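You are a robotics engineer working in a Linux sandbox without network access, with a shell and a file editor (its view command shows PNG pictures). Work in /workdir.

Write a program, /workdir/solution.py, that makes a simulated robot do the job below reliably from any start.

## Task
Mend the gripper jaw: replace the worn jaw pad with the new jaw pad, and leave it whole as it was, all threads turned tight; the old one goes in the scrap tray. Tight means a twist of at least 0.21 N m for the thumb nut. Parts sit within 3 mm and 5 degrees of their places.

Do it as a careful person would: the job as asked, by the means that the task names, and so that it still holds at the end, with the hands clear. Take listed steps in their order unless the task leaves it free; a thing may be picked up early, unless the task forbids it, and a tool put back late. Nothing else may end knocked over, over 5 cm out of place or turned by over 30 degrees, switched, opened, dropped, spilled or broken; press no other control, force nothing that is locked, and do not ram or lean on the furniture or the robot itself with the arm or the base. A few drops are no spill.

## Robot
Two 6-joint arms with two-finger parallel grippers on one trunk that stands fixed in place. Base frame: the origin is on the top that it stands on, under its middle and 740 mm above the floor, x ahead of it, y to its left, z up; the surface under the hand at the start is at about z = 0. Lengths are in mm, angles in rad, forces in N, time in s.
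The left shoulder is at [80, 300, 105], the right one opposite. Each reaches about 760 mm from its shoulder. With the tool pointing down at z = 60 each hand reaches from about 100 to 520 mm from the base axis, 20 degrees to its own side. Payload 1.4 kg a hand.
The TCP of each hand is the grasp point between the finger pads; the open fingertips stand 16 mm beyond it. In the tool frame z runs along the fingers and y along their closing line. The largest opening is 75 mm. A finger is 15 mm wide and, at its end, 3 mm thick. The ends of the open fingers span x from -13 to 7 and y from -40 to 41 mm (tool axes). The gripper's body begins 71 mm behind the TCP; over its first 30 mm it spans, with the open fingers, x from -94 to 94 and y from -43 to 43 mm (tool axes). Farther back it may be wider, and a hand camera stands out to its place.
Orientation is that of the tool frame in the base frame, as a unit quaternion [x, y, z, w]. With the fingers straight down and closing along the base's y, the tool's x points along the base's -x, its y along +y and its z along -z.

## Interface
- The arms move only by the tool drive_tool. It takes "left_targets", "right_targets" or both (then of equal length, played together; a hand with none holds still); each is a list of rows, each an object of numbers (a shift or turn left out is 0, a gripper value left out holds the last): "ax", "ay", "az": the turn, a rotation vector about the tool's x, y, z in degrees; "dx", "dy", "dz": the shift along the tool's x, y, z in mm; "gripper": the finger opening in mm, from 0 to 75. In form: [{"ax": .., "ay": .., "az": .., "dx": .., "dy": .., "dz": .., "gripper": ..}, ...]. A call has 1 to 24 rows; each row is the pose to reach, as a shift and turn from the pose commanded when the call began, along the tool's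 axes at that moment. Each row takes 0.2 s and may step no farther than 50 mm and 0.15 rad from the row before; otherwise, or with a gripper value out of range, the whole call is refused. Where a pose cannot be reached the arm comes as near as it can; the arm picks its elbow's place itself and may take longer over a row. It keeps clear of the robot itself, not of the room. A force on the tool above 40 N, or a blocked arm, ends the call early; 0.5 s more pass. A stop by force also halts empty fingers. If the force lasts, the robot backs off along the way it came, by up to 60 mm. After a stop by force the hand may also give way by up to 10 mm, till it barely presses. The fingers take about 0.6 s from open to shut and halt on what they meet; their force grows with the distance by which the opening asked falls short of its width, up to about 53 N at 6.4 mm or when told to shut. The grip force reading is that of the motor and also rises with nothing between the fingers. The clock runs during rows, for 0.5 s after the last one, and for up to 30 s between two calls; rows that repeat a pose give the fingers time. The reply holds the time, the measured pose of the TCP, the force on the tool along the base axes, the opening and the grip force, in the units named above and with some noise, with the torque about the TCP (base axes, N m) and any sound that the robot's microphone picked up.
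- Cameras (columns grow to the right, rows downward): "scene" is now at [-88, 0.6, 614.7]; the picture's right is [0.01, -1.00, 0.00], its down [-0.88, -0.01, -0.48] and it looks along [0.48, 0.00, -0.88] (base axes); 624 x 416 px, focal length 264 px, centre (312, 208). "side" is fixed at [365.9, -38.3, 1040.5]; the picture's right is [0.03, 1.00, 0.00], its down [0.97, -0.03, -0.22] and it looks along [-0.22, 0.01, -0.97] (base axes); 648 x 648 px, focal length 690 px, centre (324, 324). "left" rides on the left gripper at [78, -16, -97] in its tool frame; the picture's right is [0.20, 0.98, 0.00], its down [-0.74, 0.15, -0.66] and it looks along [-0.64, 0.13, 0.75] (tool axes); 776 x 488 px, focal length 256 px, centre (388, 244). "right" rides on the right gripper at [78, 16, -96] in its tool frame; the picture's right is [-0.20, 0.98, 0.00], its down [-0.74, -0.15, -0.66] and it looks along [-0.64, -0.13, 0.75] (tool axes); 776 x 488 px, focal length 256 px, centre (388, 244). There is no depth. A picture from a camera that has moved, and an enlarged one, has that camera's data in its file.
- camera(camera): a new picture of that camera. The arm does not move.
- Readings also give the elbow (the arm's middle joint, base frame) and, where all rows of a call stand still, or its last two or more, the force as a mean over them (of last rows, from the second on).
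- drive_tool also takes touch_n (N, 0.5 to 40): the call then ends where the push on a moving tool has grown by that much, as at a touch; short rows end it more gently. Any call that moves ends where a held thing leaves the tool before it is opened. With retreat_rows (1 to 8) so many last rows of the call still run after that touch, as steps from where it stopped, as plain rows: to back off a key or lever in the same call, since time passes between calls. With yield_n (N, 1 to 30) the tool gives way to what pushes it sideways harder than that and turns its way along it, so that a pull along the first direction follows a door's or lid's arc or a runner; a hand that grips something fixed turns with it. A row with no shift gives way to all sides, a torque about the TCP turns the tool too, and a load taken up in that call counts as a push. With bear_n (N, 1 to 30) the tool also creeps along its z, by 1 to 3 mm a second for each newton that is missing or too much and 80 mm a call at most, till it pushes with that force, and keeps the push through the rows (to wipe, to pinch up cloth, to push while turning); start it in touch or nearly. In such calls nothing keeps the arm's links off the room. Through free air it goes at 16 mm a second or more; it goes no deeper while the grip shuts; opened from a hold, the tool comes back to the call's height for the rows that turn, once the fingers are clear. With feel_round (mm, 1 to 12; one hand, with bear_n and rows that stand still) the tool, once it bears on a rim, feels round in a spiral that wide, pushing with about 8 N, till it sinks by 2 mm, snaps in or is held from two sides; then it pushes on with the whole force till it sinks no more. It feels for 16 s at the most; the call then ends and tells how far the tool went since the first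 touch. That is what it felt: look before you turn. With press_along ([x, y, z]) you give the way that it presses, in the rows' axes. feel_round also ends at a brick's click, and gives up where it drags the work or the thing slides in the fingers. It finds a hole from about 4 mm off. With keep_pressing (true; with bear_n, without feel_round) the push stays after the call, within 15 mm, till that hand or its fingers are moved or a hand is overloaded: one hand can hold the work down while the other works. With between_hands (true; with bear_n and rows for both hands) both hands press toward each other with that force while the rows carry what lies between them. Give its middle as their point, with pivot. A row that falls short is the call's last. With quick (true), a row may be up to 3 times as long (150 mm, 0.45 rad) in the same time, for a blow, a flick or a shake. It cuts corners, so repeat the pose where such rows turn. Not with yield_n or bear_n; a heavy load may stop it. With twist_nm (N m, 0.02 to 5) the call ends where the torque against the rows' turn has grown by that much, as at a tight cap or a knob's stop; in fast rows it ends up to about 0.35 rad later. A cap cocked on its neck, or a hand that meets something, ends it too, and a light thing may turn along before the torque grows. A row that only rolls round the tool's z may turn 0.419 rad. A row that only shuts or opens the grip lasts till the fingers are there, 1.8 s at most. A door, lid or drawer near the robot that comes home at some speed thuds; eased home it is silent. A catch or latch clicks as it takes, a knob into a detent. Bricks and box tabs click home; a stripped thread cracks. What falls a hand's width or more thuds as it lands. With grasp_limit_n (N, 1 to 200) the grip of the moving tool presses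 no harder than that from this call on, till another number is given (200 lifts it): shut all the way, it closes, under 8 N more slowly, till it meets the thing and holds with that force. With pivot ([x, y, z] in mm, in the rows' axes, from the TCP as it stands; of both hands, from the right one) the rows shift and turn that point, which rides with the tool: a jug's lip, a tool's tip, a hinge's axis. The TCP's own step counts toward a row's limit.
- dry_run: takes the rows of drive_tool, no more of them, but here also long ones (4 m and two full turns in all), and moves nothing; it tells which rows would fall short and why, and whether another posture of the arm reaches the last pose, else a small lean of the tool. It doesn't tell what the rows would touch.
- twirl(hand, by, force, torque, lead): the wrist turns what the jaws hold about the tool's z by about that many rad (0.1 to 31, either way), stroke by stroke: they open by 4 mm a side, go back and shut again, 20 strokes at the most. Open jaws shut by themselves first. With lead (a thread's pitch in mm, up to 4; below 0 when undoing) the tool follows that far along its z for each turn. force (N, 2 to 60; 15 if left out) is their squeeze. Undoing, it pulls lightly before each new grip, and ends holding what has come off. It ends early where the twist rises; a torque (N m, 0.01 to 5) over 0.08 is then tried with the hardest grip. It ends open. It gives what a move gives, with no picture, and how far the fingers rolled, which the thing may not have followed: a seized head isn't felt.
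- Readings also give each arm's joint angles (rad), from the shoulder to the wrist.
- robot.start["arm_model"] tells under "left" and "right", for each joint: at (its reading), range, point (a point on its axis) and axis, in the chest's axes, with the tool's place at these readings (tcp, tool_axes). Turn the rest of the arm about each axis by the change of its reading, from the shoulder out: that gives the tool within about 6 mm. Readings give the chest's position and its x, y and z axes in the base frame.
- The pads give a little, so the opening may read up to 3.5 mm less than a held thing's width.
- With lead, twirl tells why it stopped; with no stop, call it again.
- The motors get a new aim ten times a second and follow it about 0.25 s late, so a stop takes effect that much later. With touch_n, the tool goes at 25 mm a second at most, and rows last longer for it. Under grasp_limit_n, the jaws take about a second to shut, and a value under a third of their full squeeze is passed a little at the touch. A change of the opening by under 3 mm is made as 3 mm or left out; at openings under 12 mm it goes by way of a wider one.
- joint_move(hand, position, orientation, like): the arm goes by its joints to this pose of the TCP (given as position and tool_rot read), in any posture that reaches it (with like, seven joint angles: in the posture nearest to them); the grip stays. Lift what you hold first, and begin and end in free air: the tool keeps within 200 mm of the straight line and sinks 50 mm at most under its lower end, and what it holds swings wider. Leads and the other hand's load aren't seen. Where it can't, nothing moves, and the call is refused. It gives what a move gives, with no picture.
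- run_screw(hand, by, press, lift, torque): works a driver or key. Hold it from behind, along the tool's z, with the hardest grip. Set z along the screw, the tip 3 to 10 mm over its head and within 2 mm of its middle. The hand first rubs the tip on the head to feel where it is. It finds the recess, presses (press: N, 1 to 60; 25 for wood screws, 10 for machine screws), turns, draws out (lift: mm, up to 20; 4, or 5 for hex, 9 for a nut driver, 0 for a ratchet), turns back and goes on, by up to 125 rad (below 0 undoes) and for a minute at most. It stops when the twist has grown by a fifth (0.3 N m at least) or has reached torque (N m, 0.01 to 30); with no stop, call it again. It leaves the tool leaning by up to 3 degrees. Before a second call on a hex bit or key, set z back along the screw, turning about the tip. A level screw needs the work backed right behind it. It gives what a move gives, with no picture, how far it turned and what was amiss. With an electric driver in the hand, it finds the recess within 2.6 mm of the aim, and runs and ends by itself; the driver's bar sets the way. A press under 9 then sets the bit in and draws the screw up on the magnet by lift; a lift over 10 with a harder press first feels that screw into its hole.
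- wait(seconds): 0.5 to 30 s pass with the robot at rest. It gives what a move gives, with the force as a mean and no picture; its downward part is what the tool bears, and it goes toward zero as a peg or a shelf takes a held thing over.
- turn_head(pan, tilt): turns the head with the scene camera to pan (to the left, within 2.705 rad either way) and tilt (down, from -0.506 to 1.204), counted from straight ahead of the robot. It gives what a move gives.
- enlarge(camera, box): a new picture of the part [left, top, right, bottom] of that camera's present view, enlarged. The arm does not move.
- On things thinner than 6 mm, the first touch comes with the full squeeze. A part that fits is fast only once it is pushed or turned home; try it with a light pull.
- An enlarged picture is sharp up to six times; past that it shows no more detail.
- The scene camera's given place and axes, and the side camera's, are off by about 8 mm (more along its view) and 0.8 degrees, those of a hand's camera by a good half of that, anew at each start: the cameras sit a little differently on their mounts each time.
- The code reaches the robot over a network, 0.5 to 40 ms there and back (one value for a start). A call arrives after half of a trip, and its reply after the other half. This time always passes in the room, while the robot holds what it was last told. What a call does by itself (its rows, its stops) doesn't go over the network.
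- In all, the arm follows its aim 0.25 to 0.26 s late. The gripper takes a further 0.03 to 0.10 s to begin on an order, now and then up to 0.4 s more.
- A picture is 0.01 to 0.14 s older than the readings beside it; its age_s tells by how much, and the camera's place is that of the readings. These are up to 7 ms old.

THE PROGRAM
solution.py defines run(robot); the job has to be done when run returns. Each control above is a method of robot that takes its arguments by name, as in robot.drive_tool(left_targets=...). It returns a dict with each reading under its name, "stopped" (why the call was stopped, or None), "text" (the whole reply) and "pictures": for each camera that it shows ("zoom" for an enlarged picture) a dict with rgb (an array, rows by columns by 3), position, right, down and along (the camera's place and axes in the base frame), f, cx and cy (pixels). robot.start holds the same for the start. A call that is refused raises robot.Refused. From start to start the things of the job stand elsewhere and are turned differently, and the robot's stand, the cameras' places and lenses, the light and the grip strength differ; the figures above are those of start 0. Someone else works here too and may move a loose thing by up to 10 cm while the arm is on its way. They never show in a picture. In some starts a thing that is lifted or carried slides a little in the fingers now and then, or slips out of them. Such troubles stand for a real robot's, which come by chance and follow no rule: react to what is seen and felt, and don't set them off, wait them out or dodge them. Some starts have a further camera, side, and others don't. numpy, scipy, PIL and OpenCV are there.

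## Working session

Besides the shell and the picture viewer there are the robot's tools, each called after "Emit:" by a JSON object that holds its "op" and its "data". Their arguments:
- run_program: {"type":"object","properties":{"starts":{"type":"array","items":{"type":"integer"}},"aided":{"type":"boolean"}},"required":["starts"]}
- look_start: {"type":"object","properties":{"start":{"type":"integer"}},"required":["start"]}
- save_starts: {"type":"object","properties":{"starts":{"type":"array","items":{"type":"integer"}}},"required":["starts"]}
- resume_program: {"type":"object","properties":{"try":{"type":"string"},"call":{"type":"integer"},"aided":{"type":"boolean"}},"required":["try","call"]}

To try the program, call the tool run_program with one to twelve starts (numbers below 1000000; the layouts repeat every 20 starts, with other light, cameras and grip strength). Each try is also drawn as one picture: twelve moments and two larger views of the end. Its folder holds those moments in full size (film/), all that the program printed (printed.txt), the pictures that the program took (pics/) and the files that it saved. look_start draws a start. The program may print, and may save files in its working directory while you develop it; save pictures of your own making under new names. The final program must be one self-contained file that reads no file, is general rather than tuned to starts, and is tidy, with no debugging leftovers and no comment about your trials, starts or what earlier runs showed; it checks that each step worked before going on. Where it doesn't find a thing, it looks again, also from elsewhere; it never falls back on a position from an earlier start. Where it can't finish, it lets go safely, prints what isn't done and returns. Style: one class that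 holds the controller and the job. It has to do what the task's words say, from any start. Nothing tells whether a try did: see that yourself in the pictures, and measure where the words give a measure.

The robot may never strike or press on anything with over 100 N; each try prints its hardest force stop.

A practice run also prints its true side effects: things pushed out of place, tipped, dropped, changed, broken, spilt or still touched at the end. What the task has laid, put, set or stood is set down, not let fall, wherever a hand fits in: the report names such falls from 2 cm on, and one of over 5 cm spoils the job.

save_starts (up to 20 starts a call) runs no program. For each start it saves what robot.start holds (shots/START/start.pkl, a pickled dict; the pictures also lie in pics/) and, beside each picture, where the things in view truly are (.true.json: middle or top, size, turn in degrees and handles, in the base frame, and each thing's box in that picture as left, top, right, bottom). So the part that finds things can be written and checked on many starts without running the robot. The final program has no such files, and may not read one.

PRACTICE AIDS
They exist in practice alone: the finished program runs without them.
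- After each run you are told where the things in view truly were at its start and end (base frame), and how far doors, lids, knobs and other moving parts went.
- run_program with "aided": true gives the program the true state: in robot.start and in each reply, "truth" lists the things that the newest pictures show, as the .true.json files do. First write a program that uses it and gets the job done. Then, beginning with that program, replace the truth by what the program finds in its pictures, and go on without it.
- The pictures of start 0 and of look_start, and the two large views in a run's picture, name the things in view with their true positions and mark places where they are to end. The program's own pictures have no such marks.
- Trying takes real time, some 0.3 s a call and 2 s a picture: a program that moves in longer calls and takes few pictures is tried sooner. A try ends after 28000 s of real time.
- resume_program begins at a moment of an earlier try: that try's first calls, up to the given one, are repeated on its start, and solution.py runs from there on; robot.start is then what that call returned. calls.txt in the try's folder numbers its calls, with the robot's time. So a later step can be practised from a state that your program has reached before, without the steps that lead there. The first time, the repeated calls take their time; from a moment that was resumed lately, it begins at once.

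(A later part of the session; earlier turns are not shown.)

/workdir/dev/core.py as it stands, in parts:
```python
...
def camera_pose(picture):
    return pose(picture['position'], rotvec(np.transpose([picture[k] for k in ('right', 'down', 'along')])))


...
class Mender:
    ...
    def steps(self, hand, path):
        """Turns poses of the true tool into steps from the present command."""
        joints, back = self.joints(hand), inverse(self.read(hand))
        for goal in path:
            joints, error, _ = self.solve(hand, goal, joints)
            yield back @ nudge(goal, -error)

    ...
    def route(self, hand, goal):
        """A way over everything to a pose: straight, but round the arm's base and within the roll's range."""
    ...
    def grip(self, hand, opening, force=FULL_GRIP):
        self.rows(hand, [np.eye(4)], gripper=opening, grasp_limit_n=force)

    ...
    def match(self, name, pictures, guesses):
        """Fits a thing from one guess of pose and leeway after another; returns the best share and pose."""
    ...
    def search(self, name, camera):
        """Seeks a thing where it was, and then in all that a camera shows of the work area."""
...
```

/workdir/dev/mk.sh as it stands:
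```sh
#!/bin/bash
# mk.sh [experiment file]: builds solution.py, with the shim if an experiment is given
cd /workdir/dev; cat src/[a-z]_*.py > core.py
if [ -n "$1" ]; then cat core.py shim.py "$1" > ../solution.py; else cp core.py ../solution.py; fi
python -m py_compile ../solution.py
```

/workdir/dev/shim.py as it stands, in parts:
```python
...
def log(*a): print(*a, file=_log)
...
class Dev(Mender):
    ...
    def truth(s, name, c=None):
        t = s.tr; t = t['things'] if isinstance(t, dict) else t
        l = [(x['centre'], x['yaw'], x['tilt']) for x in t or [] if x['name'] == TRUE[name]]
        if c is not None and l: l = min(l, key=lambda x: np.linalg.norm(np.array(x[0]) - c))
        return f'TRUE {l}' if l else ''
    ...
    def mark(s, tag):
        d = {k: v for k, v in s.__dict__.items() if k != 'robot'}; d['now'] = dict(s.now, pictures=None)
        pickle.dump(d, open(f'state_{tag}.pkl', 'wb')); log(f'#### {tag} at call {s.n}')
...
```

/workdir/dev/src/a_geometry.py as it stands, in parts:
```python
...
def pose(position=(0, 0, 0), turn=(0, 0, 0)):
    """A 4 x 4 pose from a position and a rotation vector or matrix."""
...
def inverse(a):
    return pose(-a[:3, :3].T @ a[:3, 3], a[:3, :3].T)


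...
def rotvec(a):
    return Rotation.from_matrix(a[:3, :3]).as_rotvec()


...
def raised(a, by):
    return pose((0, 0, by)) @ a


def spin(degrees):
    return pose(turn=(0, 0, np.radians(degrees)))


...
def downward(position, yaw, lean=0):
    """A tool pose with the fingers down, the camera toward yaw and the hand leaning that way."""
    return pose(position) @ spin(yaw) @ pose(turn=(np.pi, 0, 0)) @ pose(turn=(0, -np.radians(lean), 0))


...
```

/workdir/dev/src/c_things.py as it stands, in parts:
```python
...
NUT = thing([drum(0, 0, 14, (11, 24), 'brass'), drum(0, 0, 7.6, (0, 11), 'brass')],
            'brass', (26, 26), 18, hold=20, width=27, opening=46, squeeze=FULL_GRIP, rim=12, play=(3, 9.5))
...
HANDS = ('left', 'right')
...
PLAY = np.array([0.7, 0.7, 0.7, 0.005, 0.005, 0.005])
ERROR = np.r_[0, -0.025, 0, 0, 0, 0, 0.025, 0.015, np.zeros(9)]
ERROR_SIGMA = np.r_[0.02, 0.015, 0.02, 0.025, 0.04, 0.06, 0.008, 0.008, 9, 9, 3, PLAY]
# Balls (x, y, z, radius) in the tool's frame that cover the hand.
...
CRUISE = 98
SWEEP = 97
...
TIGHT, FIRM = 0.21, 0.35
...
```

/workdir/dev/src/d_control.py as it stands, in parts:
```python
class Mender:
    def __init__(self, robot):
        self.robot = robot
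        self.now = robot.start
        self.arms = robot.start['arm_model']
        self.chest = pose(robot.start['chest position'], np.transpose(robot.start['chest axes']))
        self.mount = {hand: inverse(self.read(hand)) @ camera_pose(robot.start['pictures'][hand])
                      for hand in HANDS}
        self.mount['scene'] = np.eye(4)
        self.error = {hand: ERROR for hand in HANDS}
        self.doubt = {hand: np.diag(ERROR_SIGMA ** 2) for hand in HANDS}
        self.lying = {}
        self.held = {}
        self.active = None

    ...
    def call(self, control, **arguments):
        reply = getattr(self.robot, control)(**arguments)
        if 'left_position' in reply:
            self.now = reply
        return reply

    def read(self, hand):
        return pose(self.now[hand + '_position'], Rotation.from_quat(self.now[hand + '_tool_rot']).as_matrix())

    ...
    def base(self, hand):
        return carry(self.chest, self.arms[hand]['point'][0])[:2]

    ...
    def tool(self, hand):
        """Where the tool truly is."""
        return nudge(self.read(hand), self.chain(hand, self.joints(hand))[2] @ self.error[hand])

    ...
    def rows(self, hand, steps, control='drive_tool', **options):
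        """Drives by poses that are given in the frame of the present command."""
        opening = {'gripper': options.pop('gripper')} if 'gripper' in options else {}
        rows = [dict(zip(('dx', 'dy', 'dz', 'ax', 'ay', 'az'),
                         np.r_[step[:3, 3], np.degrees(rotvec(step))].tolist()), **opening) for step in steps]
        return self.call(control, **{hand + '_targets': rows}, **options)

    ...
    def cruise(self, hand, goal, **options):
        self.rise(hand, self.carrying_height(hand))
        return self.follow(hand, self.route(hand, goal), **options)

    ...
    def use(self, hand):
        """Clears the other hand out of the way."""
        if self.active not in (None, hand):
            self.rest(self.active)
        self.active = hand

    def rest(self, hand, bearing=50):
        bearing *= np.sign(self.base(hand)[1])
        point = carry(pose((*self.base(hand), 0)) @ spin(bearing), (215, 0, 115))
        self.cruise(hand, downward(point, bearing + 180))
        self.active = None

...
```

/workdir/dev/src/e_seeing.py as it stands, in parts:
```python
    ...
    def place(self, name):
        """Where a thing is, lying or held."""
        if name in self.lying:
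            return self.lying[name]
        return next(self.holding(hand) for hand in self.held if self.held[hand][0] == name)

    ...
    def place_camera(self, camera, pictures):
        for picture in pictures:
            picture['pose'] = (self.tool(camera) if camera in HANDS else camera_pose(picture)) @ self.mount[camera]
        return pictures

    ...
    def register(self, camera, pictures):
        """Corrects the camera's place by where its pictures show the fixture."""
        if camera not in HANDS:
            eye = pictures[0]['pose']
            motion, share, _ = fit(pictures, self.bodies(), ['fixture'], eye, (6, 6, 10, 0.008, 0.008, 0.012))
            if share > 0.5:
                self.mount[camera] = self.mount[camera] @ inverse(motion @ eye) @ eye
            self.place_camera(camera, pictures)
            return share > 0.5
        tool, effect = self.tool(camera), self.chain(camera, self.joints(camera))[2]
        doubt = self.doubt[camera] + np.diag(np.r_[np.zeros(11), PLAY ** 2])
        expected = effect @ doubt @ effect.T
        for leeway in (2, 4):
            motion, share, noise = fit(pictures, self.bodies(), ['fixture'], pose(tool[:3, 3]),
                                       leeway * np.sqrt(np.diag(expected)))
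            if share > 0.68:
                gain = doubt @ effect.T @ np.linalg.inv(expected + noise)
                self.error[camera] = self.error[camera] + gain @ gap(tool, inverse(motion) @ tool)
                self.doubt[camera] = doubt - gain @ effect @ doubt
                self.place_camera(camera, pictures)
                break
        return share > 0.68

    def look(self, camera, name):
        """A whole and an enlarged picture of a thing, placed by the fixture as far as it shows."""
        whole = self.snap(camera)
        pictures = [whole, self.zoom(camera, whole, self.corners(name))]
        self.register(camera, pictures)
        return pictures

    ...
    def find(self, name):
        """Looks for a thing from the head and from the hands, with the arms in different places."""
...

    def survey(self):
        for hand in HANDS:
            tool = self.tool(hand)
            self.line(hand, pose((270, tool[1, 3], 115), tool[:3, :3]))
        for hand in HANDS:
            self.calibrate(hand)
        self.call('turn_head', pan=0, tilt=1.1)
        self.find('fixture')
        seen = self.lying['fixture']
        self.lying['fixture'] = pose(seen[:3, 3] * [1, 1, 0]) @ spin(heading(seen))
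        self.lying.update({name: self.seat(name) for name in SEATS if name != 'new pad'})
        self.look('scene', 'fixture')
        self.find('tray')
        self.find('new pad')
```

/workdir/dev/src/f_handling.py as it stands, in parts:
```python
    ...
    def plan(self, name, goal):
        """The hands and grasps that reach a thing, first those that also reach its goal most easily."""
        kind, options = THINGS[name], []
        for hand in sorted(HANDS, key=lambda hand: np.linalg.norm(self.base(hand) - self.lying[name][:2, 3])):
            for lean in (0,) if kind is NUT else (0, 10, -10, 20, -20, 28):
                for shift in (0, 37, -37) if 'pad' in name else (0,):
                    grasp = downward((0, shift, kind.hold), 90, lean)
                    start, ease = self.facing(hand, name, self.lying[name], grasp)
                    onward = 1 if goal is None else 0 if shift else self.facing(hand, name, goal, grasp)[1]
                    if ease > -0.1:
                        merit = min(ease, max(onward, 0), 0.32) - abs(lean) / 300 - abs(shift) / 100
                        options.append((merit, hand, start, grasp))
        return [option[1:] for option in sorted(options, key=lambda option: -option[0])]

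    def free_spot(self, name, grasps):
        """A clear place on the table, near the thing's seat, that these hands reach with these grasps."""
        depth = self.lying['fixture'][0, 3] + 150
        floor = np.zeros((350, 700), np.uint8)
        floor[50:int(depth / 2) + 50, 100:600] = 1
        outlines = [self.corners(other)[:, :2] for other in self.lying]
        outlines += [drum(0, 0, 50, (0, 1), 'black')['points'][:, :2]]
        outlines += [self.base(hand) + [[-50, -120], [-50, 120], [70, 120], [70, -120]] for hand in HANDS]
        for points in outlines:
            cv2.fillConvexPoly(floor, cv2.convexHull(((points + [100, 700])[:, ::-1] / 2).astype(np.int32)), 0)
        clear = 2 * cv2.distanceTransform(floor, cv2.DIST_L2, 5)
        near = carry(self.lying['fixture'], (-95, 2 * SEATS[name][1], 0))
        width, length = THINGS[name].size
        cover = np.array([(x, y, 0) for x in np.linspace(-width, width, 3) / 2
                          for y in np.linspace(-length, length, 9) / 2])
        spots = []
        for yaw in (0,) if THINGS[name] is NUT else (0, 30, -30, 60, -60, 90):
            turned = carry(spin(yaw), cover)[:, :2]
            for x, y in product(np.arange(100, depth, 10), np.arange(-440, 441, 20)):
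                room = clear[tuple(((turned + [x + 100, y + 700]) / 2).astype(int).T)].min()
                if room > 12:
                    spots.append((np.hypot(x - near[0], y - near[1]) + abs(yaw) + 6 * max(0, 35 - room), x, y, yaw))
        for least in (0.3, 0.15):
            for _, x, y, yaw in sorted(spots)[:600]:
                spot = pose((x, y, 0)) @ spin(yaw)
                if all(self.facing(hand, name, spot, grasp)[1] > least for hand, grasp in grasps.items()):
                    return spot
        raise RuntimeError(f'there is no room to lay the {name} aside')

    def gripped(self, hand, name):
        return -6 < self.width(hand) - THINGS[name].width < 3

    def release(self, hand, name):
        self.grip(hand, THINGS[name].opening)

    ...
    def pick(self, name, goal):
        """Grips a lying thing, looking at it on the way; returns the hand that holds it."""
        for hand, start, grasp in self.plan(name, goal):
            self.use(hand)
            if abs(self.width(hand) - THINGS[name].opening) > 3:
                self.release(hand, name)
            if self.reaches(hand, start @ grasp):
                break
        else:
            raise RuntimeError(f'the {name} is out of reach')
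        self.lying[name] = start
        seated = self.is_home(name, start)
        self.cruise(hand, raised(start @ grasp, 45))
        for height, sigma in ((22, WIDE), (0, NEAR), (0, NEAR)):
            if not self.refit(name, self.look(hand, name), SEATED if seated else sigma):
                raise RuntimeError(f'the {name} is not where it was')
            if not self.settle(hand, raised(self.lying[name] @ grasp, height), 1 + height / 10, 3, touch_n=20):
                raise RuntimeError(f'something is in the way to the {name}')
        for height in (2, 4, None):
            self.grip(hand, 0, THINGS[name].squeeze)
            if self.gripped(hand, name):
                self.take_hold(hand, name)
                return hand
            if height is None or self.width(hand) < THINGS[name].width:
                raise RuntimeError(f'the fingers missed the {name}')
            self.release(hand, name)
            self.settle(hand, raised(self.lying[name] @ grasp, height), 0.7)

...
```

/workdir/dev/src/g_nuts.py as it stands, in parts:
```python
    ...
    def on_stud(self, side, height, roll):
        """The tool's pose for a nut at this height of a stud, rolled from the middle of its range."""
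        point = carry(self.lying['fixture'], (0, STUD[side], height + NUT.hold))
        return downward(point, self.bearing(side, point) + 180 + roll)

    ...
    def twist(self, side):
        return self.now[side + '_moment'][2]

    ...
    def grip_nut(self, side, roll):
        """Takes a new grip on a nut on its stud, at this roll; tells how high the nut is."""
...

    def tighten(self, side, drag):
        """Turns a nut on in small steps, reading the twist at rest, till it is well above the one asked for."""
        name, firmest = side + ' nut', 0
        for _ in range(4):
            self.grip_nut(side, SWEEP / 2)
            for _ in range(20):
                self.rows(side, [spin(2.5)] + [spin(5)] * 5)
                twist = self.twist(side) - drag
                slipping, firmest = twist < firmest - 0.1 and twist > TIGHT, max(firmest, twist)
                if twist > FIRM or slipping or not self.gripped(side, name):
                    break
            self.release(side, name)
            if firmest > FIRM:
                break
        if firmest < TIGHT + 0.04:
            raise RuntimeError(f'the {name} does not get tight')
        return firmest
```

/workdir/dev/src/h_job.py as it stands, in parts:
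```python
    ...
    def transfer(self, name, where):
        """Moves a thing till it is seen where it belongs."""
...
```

```bash
cd /workdir/dev; grep -A14 "mishap132" ../runs/022_start11/log.txt | grep -v "^1[0-9][0-9] t" | cut -c1-250; grep -B3 -A14 "!!!! mishap" ../runs/022_start9/log.txt | grep fit | cut -c1-250;  python - <<'E'
p='src/d_control.py'; s=open(p).read()
s=s.replace("        self.mount['scene'] = np.eye(4)\n","        self.head_error = np.eye(4)\n")
old=s[s.index("        rows = [dict(zip(('dx'"):s.index("        return self.call(control")]
new='''        rows, turn = [], np.zeros(3)
        for step in steps:
            short = rotvec(step)
            long = short * (1 - 2 * np.pi / max(np.linalg.norm(short), 0.1))
            turn = min(short, long, key=lambda option: np.linalg.norm(option - turn))
            rows.append(dict(zip(('dx', 'dy', 'dz', 'ax', 'ay', 'az'),
                                 np.r_[step[:3, 3], np.degrees(turn)].tolist()), **opening))
'''
s=s.replace(old,new); open(p,'w').write(s)
p='src/c_things.py'; s=open(p).read()
s=s.replace("0.008, 0.008, 9, 9, 3, PLAY]","0.008, 0.008, 14, 12, 3, PLAY]"); open(p,'w').write(s)
p='src/e_seeing.py'; s=open(p).read()
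s=s.replace('''            picture['pose'] = (self.tool(camera) if camera in HANDS else camera_pose(picture)) @ self.mount[camera]
''','''            picture['pose'] = (self.tool(camera) @ self.mount[camera] if camera in HANDS
                               else self.head_error @ camera_pose(picture))
''')
s=s.replace("self.mount[camera] = self.mount[camera] @ inverse(motion @ eye) @ eye","self.head_error = inverse(motion) @ self.head_error")
s=s.replace('''        self.look('scene', 'fixture')
        self.find('tray')
''','''        self.look('scene', 'fixture')
        self.anchor()
        self.find('tray')
''')
s=s.replace('''    def survey(self):
''','''    def anchor(self):
        """Looks at the fixture from each hand; an offset that both arms share is one of the fixture's place."""
        for hand in HANDS:
            for roll in (SWEEP, -SWEEP):
                self.cruise(hand, self.on_stud(hand, CRUISE - NUT.hold, roll), gripper=NUT.opening)
                self.look(hand, 'fixture')
            self.rest(hand)
        shared = np.zeros(len(ERROR))
        shared[8:10] = np.mean([self.error[hand][8:10] for hand in HANDS], axis=0)
        self.error = {hand: error - shared for hand, error in self.error.items()}
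        self.lying = {name: pose(-shared[8:11]) @ at for name, at in self.lying.items()}
        self.head_error = pose(-shared[8:11]) @ self.head_error

    def survey(self):
''')
open(p,'w').write(s)
p='src/h_job.py'; s=open(p).read()
s=s.replace('''            self.use(hand)
            for roll in (SWEEP, -SWEEP):
                self.cruise(hand, self.on_stud(hand, CRUISE - NUT.hold, roll), gripper=NUT.opening)
                self.look(hand, 'fixture')
''','')
open(p,'w').write(s)
p='src/f_handling.py'; s=open(p).read()
s=s.replace('''                if room > 12:
''','''                if room > 12 and all(np.linalg.norm(self.base(hand) - [x, y]) < 480 for hand in grasps):
''').replace("sorted(spots)[:600]","sorted(spots)").replace("(0, 37, -37)","(0, 39, -39)")
open(p,'w').write(s)
p='src/g_nuts.py'; s=open(p).read()
s=s[:s.index("    def tighten")]+'''    def tighten(self, side, drag):
        """Turns a nut on in small steps, reading the twist at rest, till it is well above the one asked for."""
        name, firmest = side + ' nut', 0
        for _ in range(4):
            self.grip_nut(side, SWEEP)
            while firmest < FIRM and self.gripped(side, name) and self.roll(side) > -SWEEP:
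                self.rows(side, [spin(5 if firmest < TIGHT else 2.5)] * 5)
                firmest = max(firmest, self.twist(side) - drag)
            self.release(side, name)
            if firmest >= FIRM:
                break
        if firmest < TIGHT + 0.05:
            raise RuntimeError(f'the {name} does not get tight')
        return firmest

'''
open(p,'w').write(s)
p='shim.py'; s=open(p).read()
s+='''    def anchor(s):
        a = s.lying['fixture'][:2, 3].copy(); super().anchor(); log('>>>> anchor', a, s.lying['fixture'][:2, 3], s.truth('frame'), s.error['left'][8:10])
'''
open(p,'w').write(s)
E
cat > x10.py <<'E'
def run(robot):
    s=Dev(robot)
    s.survey()
    if abs(s.lying['new pad'][0,3])<100:
        try:
            s.mark('surveyed'); s.transfer('new pad','table')
        except RuntimeError as e: log('!!!!',e)
E
./mk.sh x10.py
```

```text
#### mishap132 at call 132
      [137] fit tray share 0.64 moved [ 0.54 -0.57 -0.91] [-0.23  0.26 -0.13] sd [0.91 0.92 1.48] centre [ 190.48 -375.15    9.33] tilt [ 1.66 -0.07] yaw -0.7 TRUE ([210.0, -370.0, 18.0], -90.0, 0)
      [137] fit tray share 0.64 moved [ 0.15 -0.19 -0.28] [-0.12  0.15 -0.05] sd [0.77 0.77 1.23] centre [ 190.68 -375.31    9.05] tilt [1.81 0.04] yaw -0.8 TRUE ([210.0, -370.0, 18.0], -90.0, 0)
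      [138] fit tray share 0.64 moved [-5.69 -2.26 -6.78] [ 0.45  1.12 -6.61] sd [0.71 0.96 1.43] centre [ 189.64 -374.41   10.71] tilt [ 1.09 -0.51] yaw -0.6 TRUE ([210.0, -370.0, 18.0], -90.0, 0)
      [138] fit tray share 0.64 moved [ 0.19 -0.32 -0.48] [-0.18  0.44 -0.06] sd [0.72 0.75 1.19] centre [ 189.96 -374.68   10.23] tilt [ 1.52 -0.33] yaw -0.7 TRUE ([210.0, -370.0, 18.0], -90.0, 0)
      [140] fit new pad share 1.00 moved [-0.28 -0.14  0.55] [-0.11 -0.01  0.01] sd [0.33 1.01 1.91] centre [148.47 213.08  11.25] tilt [0.04 0.24] yaw -31.4 TRUE ([168.0, 210.0, 13.0], 59.0, 0)
      [140] fit new pad share 1.00 moved [ 0.15  0.04 -0.34] [-0.07  0.04  0.01] sd [0.26 0.78 1.43] centre [148.63 213.13  10.91] tilt [0.08 0.31] yaw -31.4 TRUE ([168.0, 210.0, 13.0], 59.0, 0)
      [142] fit left nut share 0.07 moved [4.01 2.74 0.35] [0.03 0.02 0.16] sd [0.82 3.21 3.91] centre [136.85  75.81  86.3 ] tilt [1.22 0.42] yaw 87.1 TRUE ([174.0, 144.0, 12.0], -45.0, 180)
      [142] fit left nut share 0.08 moved [ 0.92 -0.89  0.07] [0.04 0.02 0.03] sd [0.95 2.67 1.97] centre [137.78  74.92  86.37] tilt [1.24 0.38] yaw 87.1 TRUE ([174.0, 144.0, 12.0], -45.0, 180)
      [143] fit left nut share 0.93 moved [ 3.16 -0.37 -2.71] [ 0.01 -0.05  0.18] sd [1.42 0.87 3.3 ] centre [150.15 143.63   9.29] tilt [-0.05 -0.01] yaw 0.2 TRUE ([174.0, 144.0, 12.0], -45.0, 180)
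      [143] fit left nut share 0.93 moved [ 0.29  0.16 -0.65] [ 0.   -0.05  0.04] sd [0.84 0.56 1.85] centre [150.43 143.78   8.64] tilt [-0.1  -0.01] yaw 0.2 TRUE ([174.0, 144.0, 12.0], -45.0, 180)
!!!! after recover [150.45 143.79  -3.36] TRUE [([174.0, 144.0, 12.0], -45.0, 180), ([200.0, -170.0, 55.0], -90.0, 0)]
      [340] fit fixture share 0.33 moved [-0.48  0.2   0.17] [0.05 0.09 0.18] sd [1.67 2.13 1.85]
      [340] fit fixture share 0.32 moved [-0.82  0.26  0.27] [0.16 0.09 0.24] sd [3.02 4.17 3.41]
      [340] fit worn pad share 0.33 moved [ 0.78  1.55 -0.68] [-0.32 -0.42  0.33] sd [0.5  0.75 0.82] centre [ 316.37 -161.04   16.74] tilt [0.58 0.04] yaw 179.8 TRUE ([313.0, -167.0, 17.0], -91.0, 0)
      [345] fit tray share 0.85 moved [ 6.02 -4.48 -4.09] [-0.45  0.81 -0.16] sd [0.6  0.23 0.78] centre [ 321.46 -167.83    9.89] tilt [1.81 0.6 ] yaw -0.6 TRUE ([310.0, -170.0, 18.0], -90.0, 0)
      [345] fit tray share 0.84 moved [-0.04 -0.03  0.  ] [-0.12  0.13 -0.06] sd [0.59 0.21 0.74] centre [ 321.46 -167.83    9.89] tilt [1.94 0.71] yaw -0.6 TRUE ([310.0, -170.0, 18.0], -90.0, 0)
      [347] fit new pad share 0.85 moved [ 0.72  0.95 -1.5 ] [ 0.19 -0.08  0.03] sd [1.13 0.95 1.93] centre [198.44 361.15   4.82] tilt [-0.57 -0.23] yaw 12.3 TRUE ([189.0, 351.0, 13.0], 102.0, 0)
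      [347] fit new pad share 0.84 moved [ 0.14  0.19 -0.28] [ 0.14 -0.04  0.07] sd [0.85 0.72 1.44] centre [198.57 361.31   4.53] tilt [-0.61 -0.37] yaw 12.4 TRUE ([189.0, 351.0, 13.0], 102.0, 0)
      [349] fit left nut share 0.93 moved [ 0.58  1.73 -0.38] [ 0.03 -0.03  0.09] sd [1.72 1.36 3.3 ] centre [209.45 241.17   8.69] tilt [ 0.79 -0.53] yaw -0.4 TRUE ([203.0, 234.0, 12.0], -100.0, 0)
      [349] fit left nut share 0.93 moved [ 0.07  0.06 -0.12] [ 0.03 -0.03  0.02] sd [0.99 0.8  1.82] centre [209.51 241.22   8.58] tilt [ 0.75 -0.56] yaw -0.4 TRUE ([203.0, 234.0, 12.0], -100.0, 0)
      [351] fit right nut share 0.96 moved [0.27 1.55 0.03] [-0.01  0.01 -0.11] sd [1.18 1.34 3.32] centre [213.06 -57.24   9.86] tilt [-0.09 -0.4 ] yaw 119.8 TRUE ([208.0, -62.0, 12.0], -51.0, 0)
      [351] fit right nut share 0.96 moved [-0.01  0.    0.01] [-0.    0.01 -0.03] sd [0.71 0.8  1.85] centre [213.06 -57.24   9.86] tilt [-0.09 -0.4 ] yaw 119.7 TRUE ([208.0, -62.0, 12.0], -51.0, 0)
      [353] fit frame share 0.99 moved [ 0.86 -0.25 -0.59] [ 0.   -0.06 -0.04] sd [0.38 0.19 0.93] centre [140.21  19.61   5.36] tilt [0.02 0.12] yaw 0.2 TRUE ([136.0, 14.0, 5.0], -90.0, 0)
      [353] fit frame share 0.99 moved [ 0.02 -0.   -0.04] [ 0.01 -0.03  0.  ] sd [0.35 0.19 0.86] centre [140.23  19.61   5.32] tilt [-0.01  0.11] yaw 0.2 TRUE ([136.0, 14.0, 5.0], -90.0, 0)
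```

Emit:
{"op": "run_program", "data": {"starts": [5,25,45,11], "aided": true}}

```text
start 5: the program ran to its end; ended at 111 s after 97 calls; force stops 0; side effects: none; picture: runs/023_start5/film.png
truly, at the start (base frame, mm): new jaw pad middle [72.0, 165.0, 13.0], turned -160.0 degrees; clamp frame middle [250.0, 70.0, 38.0], turned -90.0 degrees; thumb nut middle [250.0, 160.0, 55.0], turned -90.0 degrees; thumb nut middle [250.0, -20.0, 55.0], turned -90.0 degrees; worn jaw pad middle [250.0, 70.0, 42.0], turned -90.0 degrees; jaw scrap top [260.0, -220.0, 4.0], turned -90.0 degrees; scrap tray middle [260.0, -220.0, 18.0], turned -90.0 degrees; leaflet middle [468.0, 127.0, 133.0], turned -77.0 degrees; folding rule middle [620.0, -410.0, 17.0], turned -97.0 degrees; marker pen middle [620.0, 540.0, 9.0], turned -75.0 degrees
truly, at the end (base frame, mm): new jaw pad middle [151.0, 63.0, 13.0], turned -90.0 degrees; clamp frame middle [250.0, 70.0, 38.0], turned -90.0 degrees; thumb nut middle [250.0, 160.0, 55.0], turned -90.0 degrees; thumb nut middle [250.0, -20.0, 55.0], turned -90.0 degrees; worn jaw pad middle [250.0, 70.0, 42.0], turned -90.0 degrees; jaw scrap top [260.0, -220.0, 4.0], turned -90.0 degrees; scrap tray middle [260.0, -220.0, 18.0], turned -90.0 degrees; leaflet middle [468.0, 127.0, 133.0], turned -77.0 degrees; folding rule middle [620.0, -410.0, 17.0], turned -97.0 degrees
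Trying again: the way with the new pad was cut short.

start 25: the program ran to its end; ended at 87 s after 69 calls; force stops 0; side effects: none; picture: runs/023_start25/film.png
truly, at the start (base frame, mm): new jaw pad middle [72.0, 165.0, 13.0], turned -160.0 degrees; clamp frame middle [250.0, 70.0, 38.0], turned -90.0 degrees; thumb nut middle [250.0, 160.0, 55.0], turned -90.0 degrees; thumb nut middle [250.0, -20.0, 55.0], turned -90.0 degrees; worn jaw pad middle [250.0, 70.0, 42.0], turned -90.0 degrees; jaw scrap top [260.0, -220.0, 4.0], turned -90.0 degrees; scrap tray middle [260.0, -220.0, 18.0], turned -90.0 degrees; leaflet middle [468.0, 127.0, 133.0], turned -77.0 degrees; folding rule middle [620.0, -410.0, 17.0], turned -97.0 degrees; marker pen middle [620.0, 540.0, 9.0], turned -75.0 degrees
truly, at the end (base frame, mm): new jaw pad middle [72.0, 165.0, 13.0], turned -160.0 degrees; clamp frame middle [250.0, 70.0, 38.0], turned -90.0 degrees; thumb nut middle [250.0, 160.0, 55.0], turned -90.0 degrees; thumb nut middle [250.0, -20.0, 55.0], turned -90.0 degrees; worn jaw pad middle [250.0, 70.0, 42.0], turned -90.0 degrees; jaw scrap top [260.0, -220.0, 4.0], turned -90.0 degrees; scrap tray middle [260.0, -220.0, 18.0], turned -90.0 degrees; leaflet middle [468.0, 127.0, 133.0], turned -77.0 degrees; folding rule middle [620.0, -410.0, 17.0], turned -97.0 degrees; marker pen middle [620.0, 540.0, 9.0], turned -75.0 degrees
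Trying again: something is in the way to the new pad.

start 45: the program ran to its end; ended at 84 s after 64 calls; force stops 0; side effects: none; picture: runs/023_start45/film.png
truly, at the start (base frame, mm): new jaw pad middle [72.0, 165.0, 13.0], turned -160.0 degrees; clamp frame middle [250.0, 70.0, 38.0], turned -90.0 degrees; thumb nut middle [250.0, 160.0, 55.0], turned -90.0 degrees; thumb nut middle [250.0, -20.0, 55.0], turned -90.0 degrees; worn jaw pad middle [250.0, 70.0, 42.0], turned -90.0 degrees; jaw scrap top [260.0, -220.0, 4.0], turned -90.0 degrees; scrap tray middle [260.0, -220.0, 18.0], turned -90.0 degrees; leaflet middle [468.0, 127.0, 133.0], turned -77.0 degrees; folding rule middle [620.0, -410.0, 17.0], turned -97.0 degrees; marker pen middle [620.0, 540.0, 9.0], turned -75.0 degrees
truly, at the end (base frame, mm): new jaw pad middle [72.0, 165.0, 13.0], turned -160.0 degrees; clamp frame middle [250.0, 70.0, 38.0], turned -90.0 degrees; thumb nut middle [250.0, 160.0, 55.0], turned -90.0 degrees; thumb nut middle [250.0, -20.0, 55.0], turned -90.0 degrees; worn jaw pad middle [250.0, 70.0, 42.0], turned -90.0 degrees; jaw scrap top [260.0, -220.0, 4.0], turned -90.0 degrees; scrap tray middle [260.0, -220.0, 18.0], turned -90.0 degrees; folding rule middle [620.0, -410.0, 17.0], turned -97.0 degrees; leaflet middle [468.0, 127.0, 133.0], turned -77.0 degrees; marker pen middle [620.0, 540.0, 9.0], turned -75.0 degrees
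Trying again: something is in the way to the new pad.

start 11: the program ran to its end; ended at 56 s after 37 calls; force stops 0; side effects: none; picture: runs/023_start11/film.png
truly, at the start (base frame, mm): new jaw pad middle [168.0, 210.0, 13.0], turned 59.0 degrees; clamp frame middle [200.0, -80.0, 38.0], turned -90.0 degrees; thumb nut middle [200.0, 10.0, 55.0], turned -90.0 degrees; thumb nut middle [200.0, -170.0, 55.0], turned -90.0 degrees; worn jaw pad middle [200.0, -80.0, 42.0], turned -90.0 degrees; jaw scrap top [210.0, -370.0, 4.0], turned -90.0 degrees; scrap tray middle [210.0, -370.0, 18.0], turned -90.0 degrees; marker pen middle [570.0, 390.0, 9.0], turned -75.0 degrees; leaflet middle [496.0, -71.0, 133.0], turned -109.0 degrees; folding rule middle [570.0, -560.0, 17.0], turned -97.0 degrees
truly, at the end (base frame, mm): new jaw pad middle [168.0, 210.0, 13.0], turned 59.0 degrees; clamp frame middle [200.0, -80.0, 38.0], turned -90.0 degrees; thumb nut middle [200.0, 10.0, 55.0], turned -90.0 degrees; thumb nut middle [200.0, -170.0, 55.0], turned -90.0 degrees; worn jaw pad middle [200.0, -80.0, 42.0], turned -90.0 degrees; jaw scrap top [210.0, -370.0, 4.0], turned -90.0 degrees; scrap tray middle [210.0, -370.0, 18.0], turned -90.0 degrees; marker pen middle [570.0, 390.0, 9.0], turned -75.0 degrees; folding rule middle [570.0, -560.0, 17.0], turned -97.0 degrees
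```

```bash
cd /workdir/runs; grep -h ">>>> anchor" 023_*/log.txt; for s in 5 25 45; do echo == $s; awk '/surveyed/{p=1} p{print} /!!!! mishap/{exit}' 023_start$s/log.txt | grep -v "fit fixture" | sed -E 's/ x[0-9]+//; s/ F \[.*\] w/ w/; s/ sd \[[^]]*\]//; s/would fall short://; s/the arm would //' | cut -c1-230 | tail -17; done
```

```text
>>>> anchor [177.91 -78.83] [202.1 -80.5] TRUE [([200.0, -80.0, 38.0], -90.0, 0)] [-4.07  1.35]
>>>> anchor [246.59  77.94] [239.4   68.42] TRUE [([250.0, 70.0, 38.0], -90.0, 0)] [ 2.9  -0.32]
>>>> anchor [263.99  61.31] [241.07  63.45] TRUE [([250.0, 70.0, 38.0], -90.0, 0)] [10.95 -3.2 ]
>>>> anchor [244.69  76.75] [241.11  65.42] TRUE [([250.0, 70.0, 38.0], -90.0, 0)] [ 5.43 -2.69]
== 5
58 t66 cruise<rest<use l  at [198.52 465.45 114.54] yaw -130 w 42.2 
59 dry_run right hand  row 12, 13, 14, 15, 16, 17, 18, 19 (row 12: meet the robot's body; short by 13.0 mm and 0.017 rad; no clear
60 t67 cruise<rest<use r  at [ 198.18 -465.34  115.31] yaw 130 w 42.2 
61 dry_run every row is in reach
62 t72 cruise<pick<take l  at [219.26 215.84  97.37] yaw 119 w 42.2 
63 t76 cruise<pick<take l  at [ 24.4  149.29  63.4 ] yaw 19 w 42.2 
      [65] fit new pad share 1.00 moved [-2.6  -4.06  7.46] [-1.14  1.13  0.36] centre [ 60.9  158.07  15.31] tilt [0.74 1.3 ] yaw -69.8 TRUE ([72.0, 165.0, 13.0], -160.0, 0)
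66 t78 line<settle<pick l {'touch_n': 20} at [ 25.59 144.92  47.55] yaw 20 w 42.2 
      [68] fit new pad share 0.99 moved [1.2  0.82 0.7 ] [0.03 0.35 0.35] centre [ 62.18 158.88  16.02] tilt [1.08 1.28] yaw -69.4 TRUE ([72.0, 165.0, 13.0], -160.0, 0)
69 t80 line<settle<pick l {'touch_n': 20} at [ 26.12 146.47  27.7 ] yaw 21 w 42.2 
70 t80 line<settle<pick l {'touch_n': 20} at [ 25.62 145.78  26.26] yaw 21 w 42.2 
      [72] fit new pad share 0.99 moved [-0.05  0.27  0.33] [ 0.06  0.18 -0.03] centre [ 62.17 159.14  16.34] tilt [1.26 1.22] yaw -69.5 TRUE ([72.0, 165.0, 13.0], -160.0, 0)
73 t82 grip<pick<take l {'grasp_limit_n': 35, 'g': 0} at [ 25.39 146.1   26.03] yaw 21 w 28.5 
74 t83 line<rise<take l  at [ 25.24 144.24  90.69] yaw 20 w 28.5 
      [76] fit new pad share 0.98 moved [ 0.25 -0.19  0.13] [ 0.23 -0.62 -0.19] centre [ 61.92 157.53  81.07] tilt [0.71 1.09] yaw -69.7 TRUE ([70.0, 162.0, 78.0], -160.0, 0)
77 t85 cruise<bring<lay_aside l  at [ 38.87 125.2   93.41] yaw 32 w 28.5 left hand out of reach, approached as far as the arm can: row 3 (row 3: meet the robot's body; short by 11.0 mm and 0.087 rad)
!!!! mishap new pad the way with the new pad was cut short
== 25
41 t57 grip<release<pick r {'grasp_limit_n': 200, 'g': 42} at [ 195.95 -475.62  114.25] yaw 130 w 42.1 
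42 dry_run right hand  row 13, 14, 15, 16, 17, 18, 19, 20, 21 (row 13: meet the robot's body; short by 29.0 mm and 0.122 rad; no c
43 dry_run right hand  row 13, 14, 15, 16, 17, 18, 19, 20, 21 (row 13: meet the robot's body; short by 7.0 mm and 0.035 rad; no cl
44 dry_run right hand  row 12, 13, 14, 15, 16, 17, 18 (row 12: meet the robot's body; short by 23.0 mm and 0.017 rad; no clear pos
45 dry_run right hand  row 12, 13, 14, 15, 16, 17, 18 (row 12: meet the robot's body; short by 30.0 mm and 0.035 rad; no clear pos
46 t58 cruise<rest<use r  at [ 197.92 -466.33  115.61] yaw 130 w 42.1 
47 dry_run left hand  row 18 (row 18: meet the robot's body; short by 11.0 mm and 0.0 rad; no clear posture reaches the last pose 
48 dry_run every row is in reach
49 t64 cruise<pick<take l  at [202.88 214.26  97.84] yaw 105 w 42.1 
50 t67 cruise<pick<take l  at [ 57.95 165.24  74.09] yaw 20 w 42.1 
      [52] fit new pad share 0.99 moved [-0.54 -0.83  4.96] [-0.67  0.9  -0.05] centre [ 60.33 162.49  14.65] tilt [0.56 0.73] yaw -69.7 TRUE ([72.0, 165.0, 13.0], -160.0, 0)
53 t69 line<settle<pick l {'touch_n': 20} at [ 62.16 157.78  42.18] yaw 20 w 41.8 
54 t70 line<settle<pick l {'touch_n': 20} at [ 62.07 159.01  41.63] yaw 20 w 41.8 
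55 t71 line<settle<pick l {'touch_n': 20} at [ 60.99 158.73  42.18] yaw 20 w 41.8 
      [57] fit new pad share 0.99 moved [0.48 1.22 0.31] [0.2  0.1  0.42] centre [ 60.83 163.67  14.96] tilt [0.65 0.53] yaw -69.3 TRUE ([72.0, 165.0, 13.0], -160.0, 0)
58 t72 line<settle<pick l {'touch_n': 20} at [ 62.68 158.46  42.33] yaw 20 w 41.8 left hand out of reach, approached as far as the arm can: row 1 (row 1: meet the robot's body; short by 17.0 mm and 0.017 rad)
!!!! mishap new pad something is in the way to the new pad
== 45
#### surveyed at call 37
#### before_new_pad_table at call 37
38 t55 grip<release<pick l {'grasp_limit_n': 200, 'g': 42} at [175.07 466.78 115.13] yaw -130 w 42.1 
39 dry_run left hand  row 18 (row 18: meet the robot's body; short by 6.0 mm and 0.0 rad; no clear posture reaches the last pose f
40 t56 cruise<rest<use l  at [196.96 464.81 114.73] yaw -130 w 42.1 
41 t57 grip<release<pick r {'grasp_limit_n': 200, 'g': 42} at [ 177.24 -464.87  115.  ] yaw 130 w 42.1 
42 dry_run right hand  row 13, 14, 15, 16, 17, 18, 19, 20, 21 (row 13: meet the robot's body; short by 31.0 mm and 0.122 rad; no c
43 dry_run right hand  row 12, 13, 14, 15, 16, 17, 18, 19 (row 12: meet the robot's body; short by 4.0 mm and 0.0 rad; no clear po
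44 dry_run right hand  row 13, 14, 15, 16, 17, 18, 19, 20, 21 (row 13: meet the robot's body; short by 11.0 mm and 0.035 rad; no c
45 dry_run right hand  row 12, 13, 14, 15, 16, 17, 18, 19 (row 12: meet the robot's body; short by 9.0 mm and 0.017 rad; no clear 
46 t58 cruise<rest<use r  at [ 195.09 -462.92  115.26] yaw 130 w 42.1 
47 dry_run every row is in reach
48 t63 cruise<pick<take l  at [216.84 233.46  97.23] yaw 113 w 42.1 
49 t67 cruise<pick<take l  at [ 61.58 165.67  73.5 ] yaw 18 w 42.1 
      [51] fit new pad share 0.99 moved [-0.44 -1.22  5.26] [-0.94  0.99  0.07] centre [ 64.31 160.81  14.49] tilt [0.73 1.03] yaw -70.8 TRUE ([72.0, 165.0, 13.0], -160.0, 0)
52 t70 line<settle<pick l {'touch_n': 20} at [ 64.01 171.48  74.37] yaw 19 w 42.1 stopped in row 2 (left hand): the force on the tool changed by as much as was asked (hand on the robot's body); the commanded pose now lies on the r
!!!! mishap new pad something is in the way to the new pad
```

```bash
cd /workdir/dev; cat > x9.py <<'E'
def test(s,robot,hand,g):
    best='--'
    for m in (0,5,10,15,20):
        path=s.route(hand,raised(g,45)); path=path[::1+len(path)//12]+[raised(g,45),raised(g,20)]
        path+=[pose((x,y,z))@g for z in (20,-2) for x,y in ((m,0),(0,m),(-m,0),(0,-m))]
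        if 'fall short' in s.rows(hand,s.steps(hand,path),'dry_run')['text']: break
        best='%2d'%m
    return best
def run(robot):
    s=Dev(robot); hand='left'; s.keep=False
    s.rest(hand,-50); s.rest('right'); c,yaw=(72,165),-160
    s.grip(hand,42); out=[]
    for turn in (0,180):
      for side in (0,10,-10,18,-18):
        out.append('turn %3d side %3d  '%(turn,side)+'   '.join('|'.join(test(s,robot,hand,pose((*c,0))@spin(yaw-90+turn)@pose((0,off,10),(0,np.radians(side),0))@downward((0,0,14),90,lean)) for lean in (-20,-10,0,10,20)) for off in (-39,-20,0,20,39)))
    print('\n'.join(out))
E
./mk.sh x9.py
```

```text
(no output)
```

Emit:
{"op": "run_program", "data": {"starts": [5]}}

```text
start 5: the program ran to its end; ended at 32 s after 298 calls; force stops 0; side effects: none; picture: runs/024_start5/film.png
truly, at the start (base frame, mm): new jaw pad middle [72.0, 165.0, 13.0], turned -160.0 degrees; clamp frame middle [250.0, 70.0, 38.0], turned -90.0 degrees; thumb nut middle [250.0, 160.0, 55.0], turned -90.0 degrees; thumb nut middle [250.0, -20.0, 55.0], turned -90.0 degrees; worn jaw pad middle [250.0, 70.0, 42.0], turned -90.0 degrees; jaw scrap top [260.0, -220.0, 4.0], turned -90.0 degrees; scrap tray middle [260.0, -220.0, 18.0], turned -90.0 degrees; leaflet middle [468.0, 127.0, 133.0], turned -77.0 degrees; folding rule middle [620.0, -410.0, 17.0], turned -97.0 degrees; marker pen middle [620.0, 540.0, 9.0], turned -75.0 degrees
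truly, at the end (base frame, mm): new jaw pad middle [72.0, 165.0, 13.0], turned -160.0 degrees; clamp frame middle [250.0, 70.0, 38.0], turned -90.0 degrees; thumb nut middle [250.0, 160.0, 55.0], turned -90.0 degrees; thumb nut middle [250.0, -20.0, 55.0], turned -90.0 degrees; worn jaw pad middle [250.0, 70.0, 42.0], turned -90.0 degrees; jaw scrap top [260.0, -220.0, 4.0], turned -90.0 degrees; leaflet middle [468.0, 127.0, 133.0], turned -77.0 degrees; scrap tray middle [260.0, -220.0, 18.0], turned -90.0 degrees; folding rule middle [620.0, -410.0, 17.0], turned -97.0 degrees
turn   0 side   0   0|--|--|--|--   --|--|--|--|--   --|--|--|--|--   --|--|--|--|--   --|--|--|--|--
turn   0 side  10  --|--|--|--|--   --|--|--|--|--   --|--|--|--|--   --|--|--|--|--   --|--|--|--|--
turn   0 side -10  --| 0| 0|--|--   --|--|--|--|--   --|--|--|--|--   --|--|--|--|--   --|--|--| 0| 0
turn   0 side  18  --|--|--|--|--   --|--|--|--|--   --|--|--|--|--   --|--|--|--|--   --|--|--|--|--
turn   0 side -18   0| 0| 5| 5| 0   --|--|--|--|--   --|--|--|--|--   --|--| 0| 0|--   --|--| 0| 5|--
turn 180 side   0  --|--|10| 0|--   --|--|--|--|--   --|--|--|--|--   --|--|--|--|--   --|--|--|--|--
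turn 180 side  10  --|--|--|10| 5   --|--| 0|--|--   --|--|--|--|--   --|--|--|--|--   --|--|--|--|--
turn 180 side -10  --|10| 0|--|--   --|--|--|--|--   --|--|--|--|--   --|--|--|--|--   --|--|--|--|--
turn 180 side  18  --|--|--| 5|10   --|--|--| 5| 0   --|--|--|--|--   --|--|--|--|--   --|--| 0| 0| 0
turn 180 side -18  --| 5| 0|--|--   --|--|--|--|--   --|--|--|--|--   --|--|--|--|--   --|--|--|--|--
```

```bash
cd /workdir/runs; cat > ../dev/slides.py <<'E'
import re,sys,glob
for f in sorted(glob.glob(f'/workdir/runs/{sys.argv[1]}*/log.txt')):
    L=open(f).read().split('\n'); out=[]; last=''
    for i,l in enumerate(L):
        if re.match(r'\d+ t',l): last=l
        if 'left the tool' in l: out.append('OUT@'+' '.join(l.split()[:3]))
        m=re.match(r'\s+\[(\d+)\] fit (.*?) share ([\d.]+) moved \[(.*?)\] \[(.*?)\] sd \[\s*([\d.]+)',l)
        if m and m[2] not in('fixture','tray','left','right'):
            w=float(re.search(r' w ([\d.]+)',last)[1]) if last else 75; v=[float(x) for x in m[4].split()]; r=[float(x) for x in m[5].split()]
            held=(w<29.5 and m[2]!='frame') or (m[2]=='frame' and 48<w<54)
            if held and (max(map(abs,v))>2.6 or max(map(abs,r))>4) and float(m[3])>.55: out.append(f'{m[2]}@{m[1]} {last.split()[2]} {v} {max(r,key=abs)}')
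    print(f.split('/')[-2],out)
E
python ../dev/slides.py 018; python ../dev/slides.py 022; sed -n 115,128p 022_start11/log.txt | cut -c1-200
```

```text
018_start0 ['worn pad@307 line<rise<bring [-0.16, 1.51, -3.72] 1.35']
018_start1 ['frame@291 line<rise<bring [-0.07, 3.69, -0.87] -3.31']
018_start11 ['worn pad@311 line<rise<bring [0.12, 8.44, -5.01] -0.87']
018_start13 ['worn pad@312 line<rise<bring [-0.62, 1.7, -3.15] 1.99']
018_start5 ['worn pad@315 line<rise<bring [-0.31, 2.91, -2.9] 2.05']
018_start6 []
018_start7 []
018_start9 ['right nut@258 line<rise<bring [-0.17, 0.42, -2.78] -0.81']
022_start0 ['right nut@250 cruise<bring<lay_aside [-0.16, -0.15, 5.03] 0.2', 'right nut@255 line<settle<hover [-0.05, -0.19, 4.93] 0.03', 'frame@279 line<rise<take [-0.13, -1.52, 5.51] 1.03', 'frame@286 line<settle<hover [-0.35, 0.16, 4.99] -0.42', 'new pad@392 line<rise<take [0.01, 0.19, -3.29] 3.36', 'new pad@401 line<settle<hover [-0.51, -0.5, 6.34] -1.57', 'new pad@419 press<insert<move [0.03, -0.87, 6.07] -1.26', 'frame@457 line<settle<hover [-0.26, -0.09, 5.21] 0.1']
022_start1 ['frame@289 line<rise<take [0.18, 2.67, 1.58] -0.39', 'worn pad@329 cruise<bring<discard [-0.01, -0.21, 5.22] -0.24', 'worn pad@333 line<settle<hover [0.17, 1.17, 4.63] -0.15']
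022_start11 ['left nut@130 line<rise<take [0.32, 0.43, -9.18] 1.43', 'OUT@132 t208 cruise<bring<lay_aside']
022_start13 ['new pad@368 press<insert<move [-0.49, -0.94, 5.76] -0.85', 'frame@421 line<settle<hover [-0.06, -0.15, 5.04] 0.13', 'frame@432 line<settle<hover [-0.33, -0.34, 5.81] -0.2', 'right nut@615 line<settle<hover [0.17, -0.09, 4.94] -0.2']
022_start5 ['right nut@251 line<rise<take [-0.5, 0.36, 5.37] -0.93', 'frame@284 line<rise<take [0.01, 0.59, 5.54] -0.63', 'frame@291 line<settle<hover [-0.1, 0.03, 4.32] 0.69', 'worn pad@324 cruise<bring<discard [-0.12, -0.1, 5.1] -0.11']
022_start6 ['new pad@356 press<insert<move [-0.35, 1.89, 5.55] -0.71', 'right nut@576 cruise<bring<insert [-0.01, -0.22, 5.27] -0.12', 'right nut@582 line<settle<hover [0.01, 0.21, 4.81] 0.44', 'right nut@588 line<settle<hover [-0.01, -0.0, 4.94] -0.17', 'right nut@593 line<settle<hover [0.02, 0.15, 4.81] 0.07', 'right nut@596 press<insert<move [0.0, -0.19, 5.22] 0.16']
022_start7 ['left nut@127 line<rise<take [-0.14, 0.12, 4.47] -1.35', 'left nut@131 cruise<bring<lay_aside [0.32, -1.52, 4.14] -2.96', 'right nut@258 line<rise<take [0.57, -0.02, 4.81] -0.95', 'right nut@261 cruise<bring<lay_aside [0.07, -0.19, 5.03] 0.16', 'right nut@265 line<settle<hover [0.11, -0.15, 4.98] 0.04', 'right nut@268 line<settle<hover [0.11, -0.16, 4.98] -0.02', 'frame@305 line<settle<hover [-0.09, 0.02, 4.17] -0.59', 'worn pad@338 cruise<bring<discard [0.03, -0.23, -3.02] 0.45', 'worn pad@341 line<settle<hover [-0.01, 0.02, 5.04] -0.08', 'left nut@549 line<rise<take [0.2, 0.58, 5.46] 1.44', 'left nut@552 cruise<bring<insert [0.11, 0.14, 5.13] 0.05', 'left nut@558 line<settle<hover [0.12, -0.08, 4.99] -0.25', 'left nut@561 press<insert<move [0.41, -1.87, 3.91] -3.75', 'right nut@690 line<rise<take [-0.2, -0.34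, 5.15] 0.86', 'right nut@693 cruise<bring<insert [0.17, -0.16, 5.19] 0.04', 'right nut@699 line<settle<hover [0.16, 0.07, 4.99] 0.26', 'right nut@702 press<insert<move [0.18, 0.15, 4.88] 0.28', 'right nut@705 press<insert<move [0.35, 2.12, 4.18] 4.95']
022_start9 ['frame@296 line<settle<hover [-0.21, -0.21, 4.49] 0.49', 'worn pad@325 line<rise<take [0.07, 4.3, -2.17] -0.39', 'worn pad@330 cruise<bring<discard [0.0, -1.15, 5.19] 0.38', 'right nut@618 line<rise<take [-0.21, -0.47, 5.4] 0.56', 'right nut@621 cruise<bring<insert [0.15, 0.22, 5.07] 0.2']
119 t189 grip<release<grip_nut l x1 {'grasp_limit_n': 200, 'g': 46} at [176.6   12.16  67.92] yaw -152 F [0.9, -0.5, -0.3] M [0.01, 0.01, 0.0] w 46.0 
120 t194 stroke<grip_nut<unscrew l x24  at [179.47  12.43  68.  ] yaw 16 F [-0.2, 0.8, -1.1] M [-0.01, 0.02, 0.03] w 46.0 
      [122] fit fixture share 0.92 moved [0.12 0.42 0.07] [ 0.16 -0.03  0.  ] sd [0.58 0.22 0.57]
      [122] fit left nut share 0.71 moved [-0.61 -0.02  0.92] [ 0.14 -0.83  0.  ] sd [0.16 0.13 0.16] centre [177.81  11.12  61.37] tilt [-0.83 -0.14] yaw -0.5 TRUE ([200.0, 10.0, 62.0], -129.0, 0)
123 t195 line<settle<grip_nut l x1  at [178.51  11.87  67.97] yaw 16 F [-0.4, 4.7, -2.1] M [-0.08, -0.01, -0.05] w 46.0 
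124 t196 line<settle<grip_nut l x1  at [178.46  10.47  69.28] yaw 16 F [-0.3, 1.0, -0.6] M [-0.07, 0.03, -0.01] w 46.0 
125 t197 grip<grip_nut<unscrew l x1 {'grasp_limit_n': 200, 'g': 0} at [178.18  10.96  69.36] yaw 16 F [1.7, 0.5, 0.1] M [0.01, -0.02, -0.02] w 26.8 
126 t202 stroke<unscrew<take l x24  at [178.59  12.03  68.51] yaw -151 F [-0.3, 0.8, -1.4] M [-0.07, -0.01, -0.06] w 26.8 
127 t204 line<unscrew<take l x6 {'touch_n': 9} at [177.4   12.3   76.94] yaw -151 F [-0.1, -0.2, -0.7] M [0.0, -0.02, -0.04] w 26.4 
128 t205 line<rise<take l x1  at [178.65  12.15  91.45] yaw -151 F [-1.1, 1.4, -4.1] M [-0.06, -0.06, 0.06] w 26.4 
      [130] fit fixture share 0.90 moved [-0.58  2.13 -1.77] [ 0.14 -0.37  0.47] sd [0.23 0.21 0.25]
      [130] fit left nut share 0.84 moved [ 0.32  0.43 -9.18] [-0.8   1.43  0.01] sd [0.07 0.18 0.19] centre [179.81  10.68  75.95] tilt [1.61 0.73] yaw 118.8 TRUE ([201.0, 9.0, 76.0], 69.0, 0)
131 t206 line<rise<cruise l x1  at [179.6    9.12  97.79] yaw -151 F [-0.8, 1.0, -2.1] M [-0.06, -0.06, 0.0] w 26.4 
132 t208 cruise<bring<lay_aside l x8  at [131.85  73.08 103.14] yaw 177 F [0.6, 0.7, -1.0] M [-0.06, 0.0, -0.05] w 0.0 stopped in row 5 (left hand): the held thing left the tool; the commanded pose is
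```

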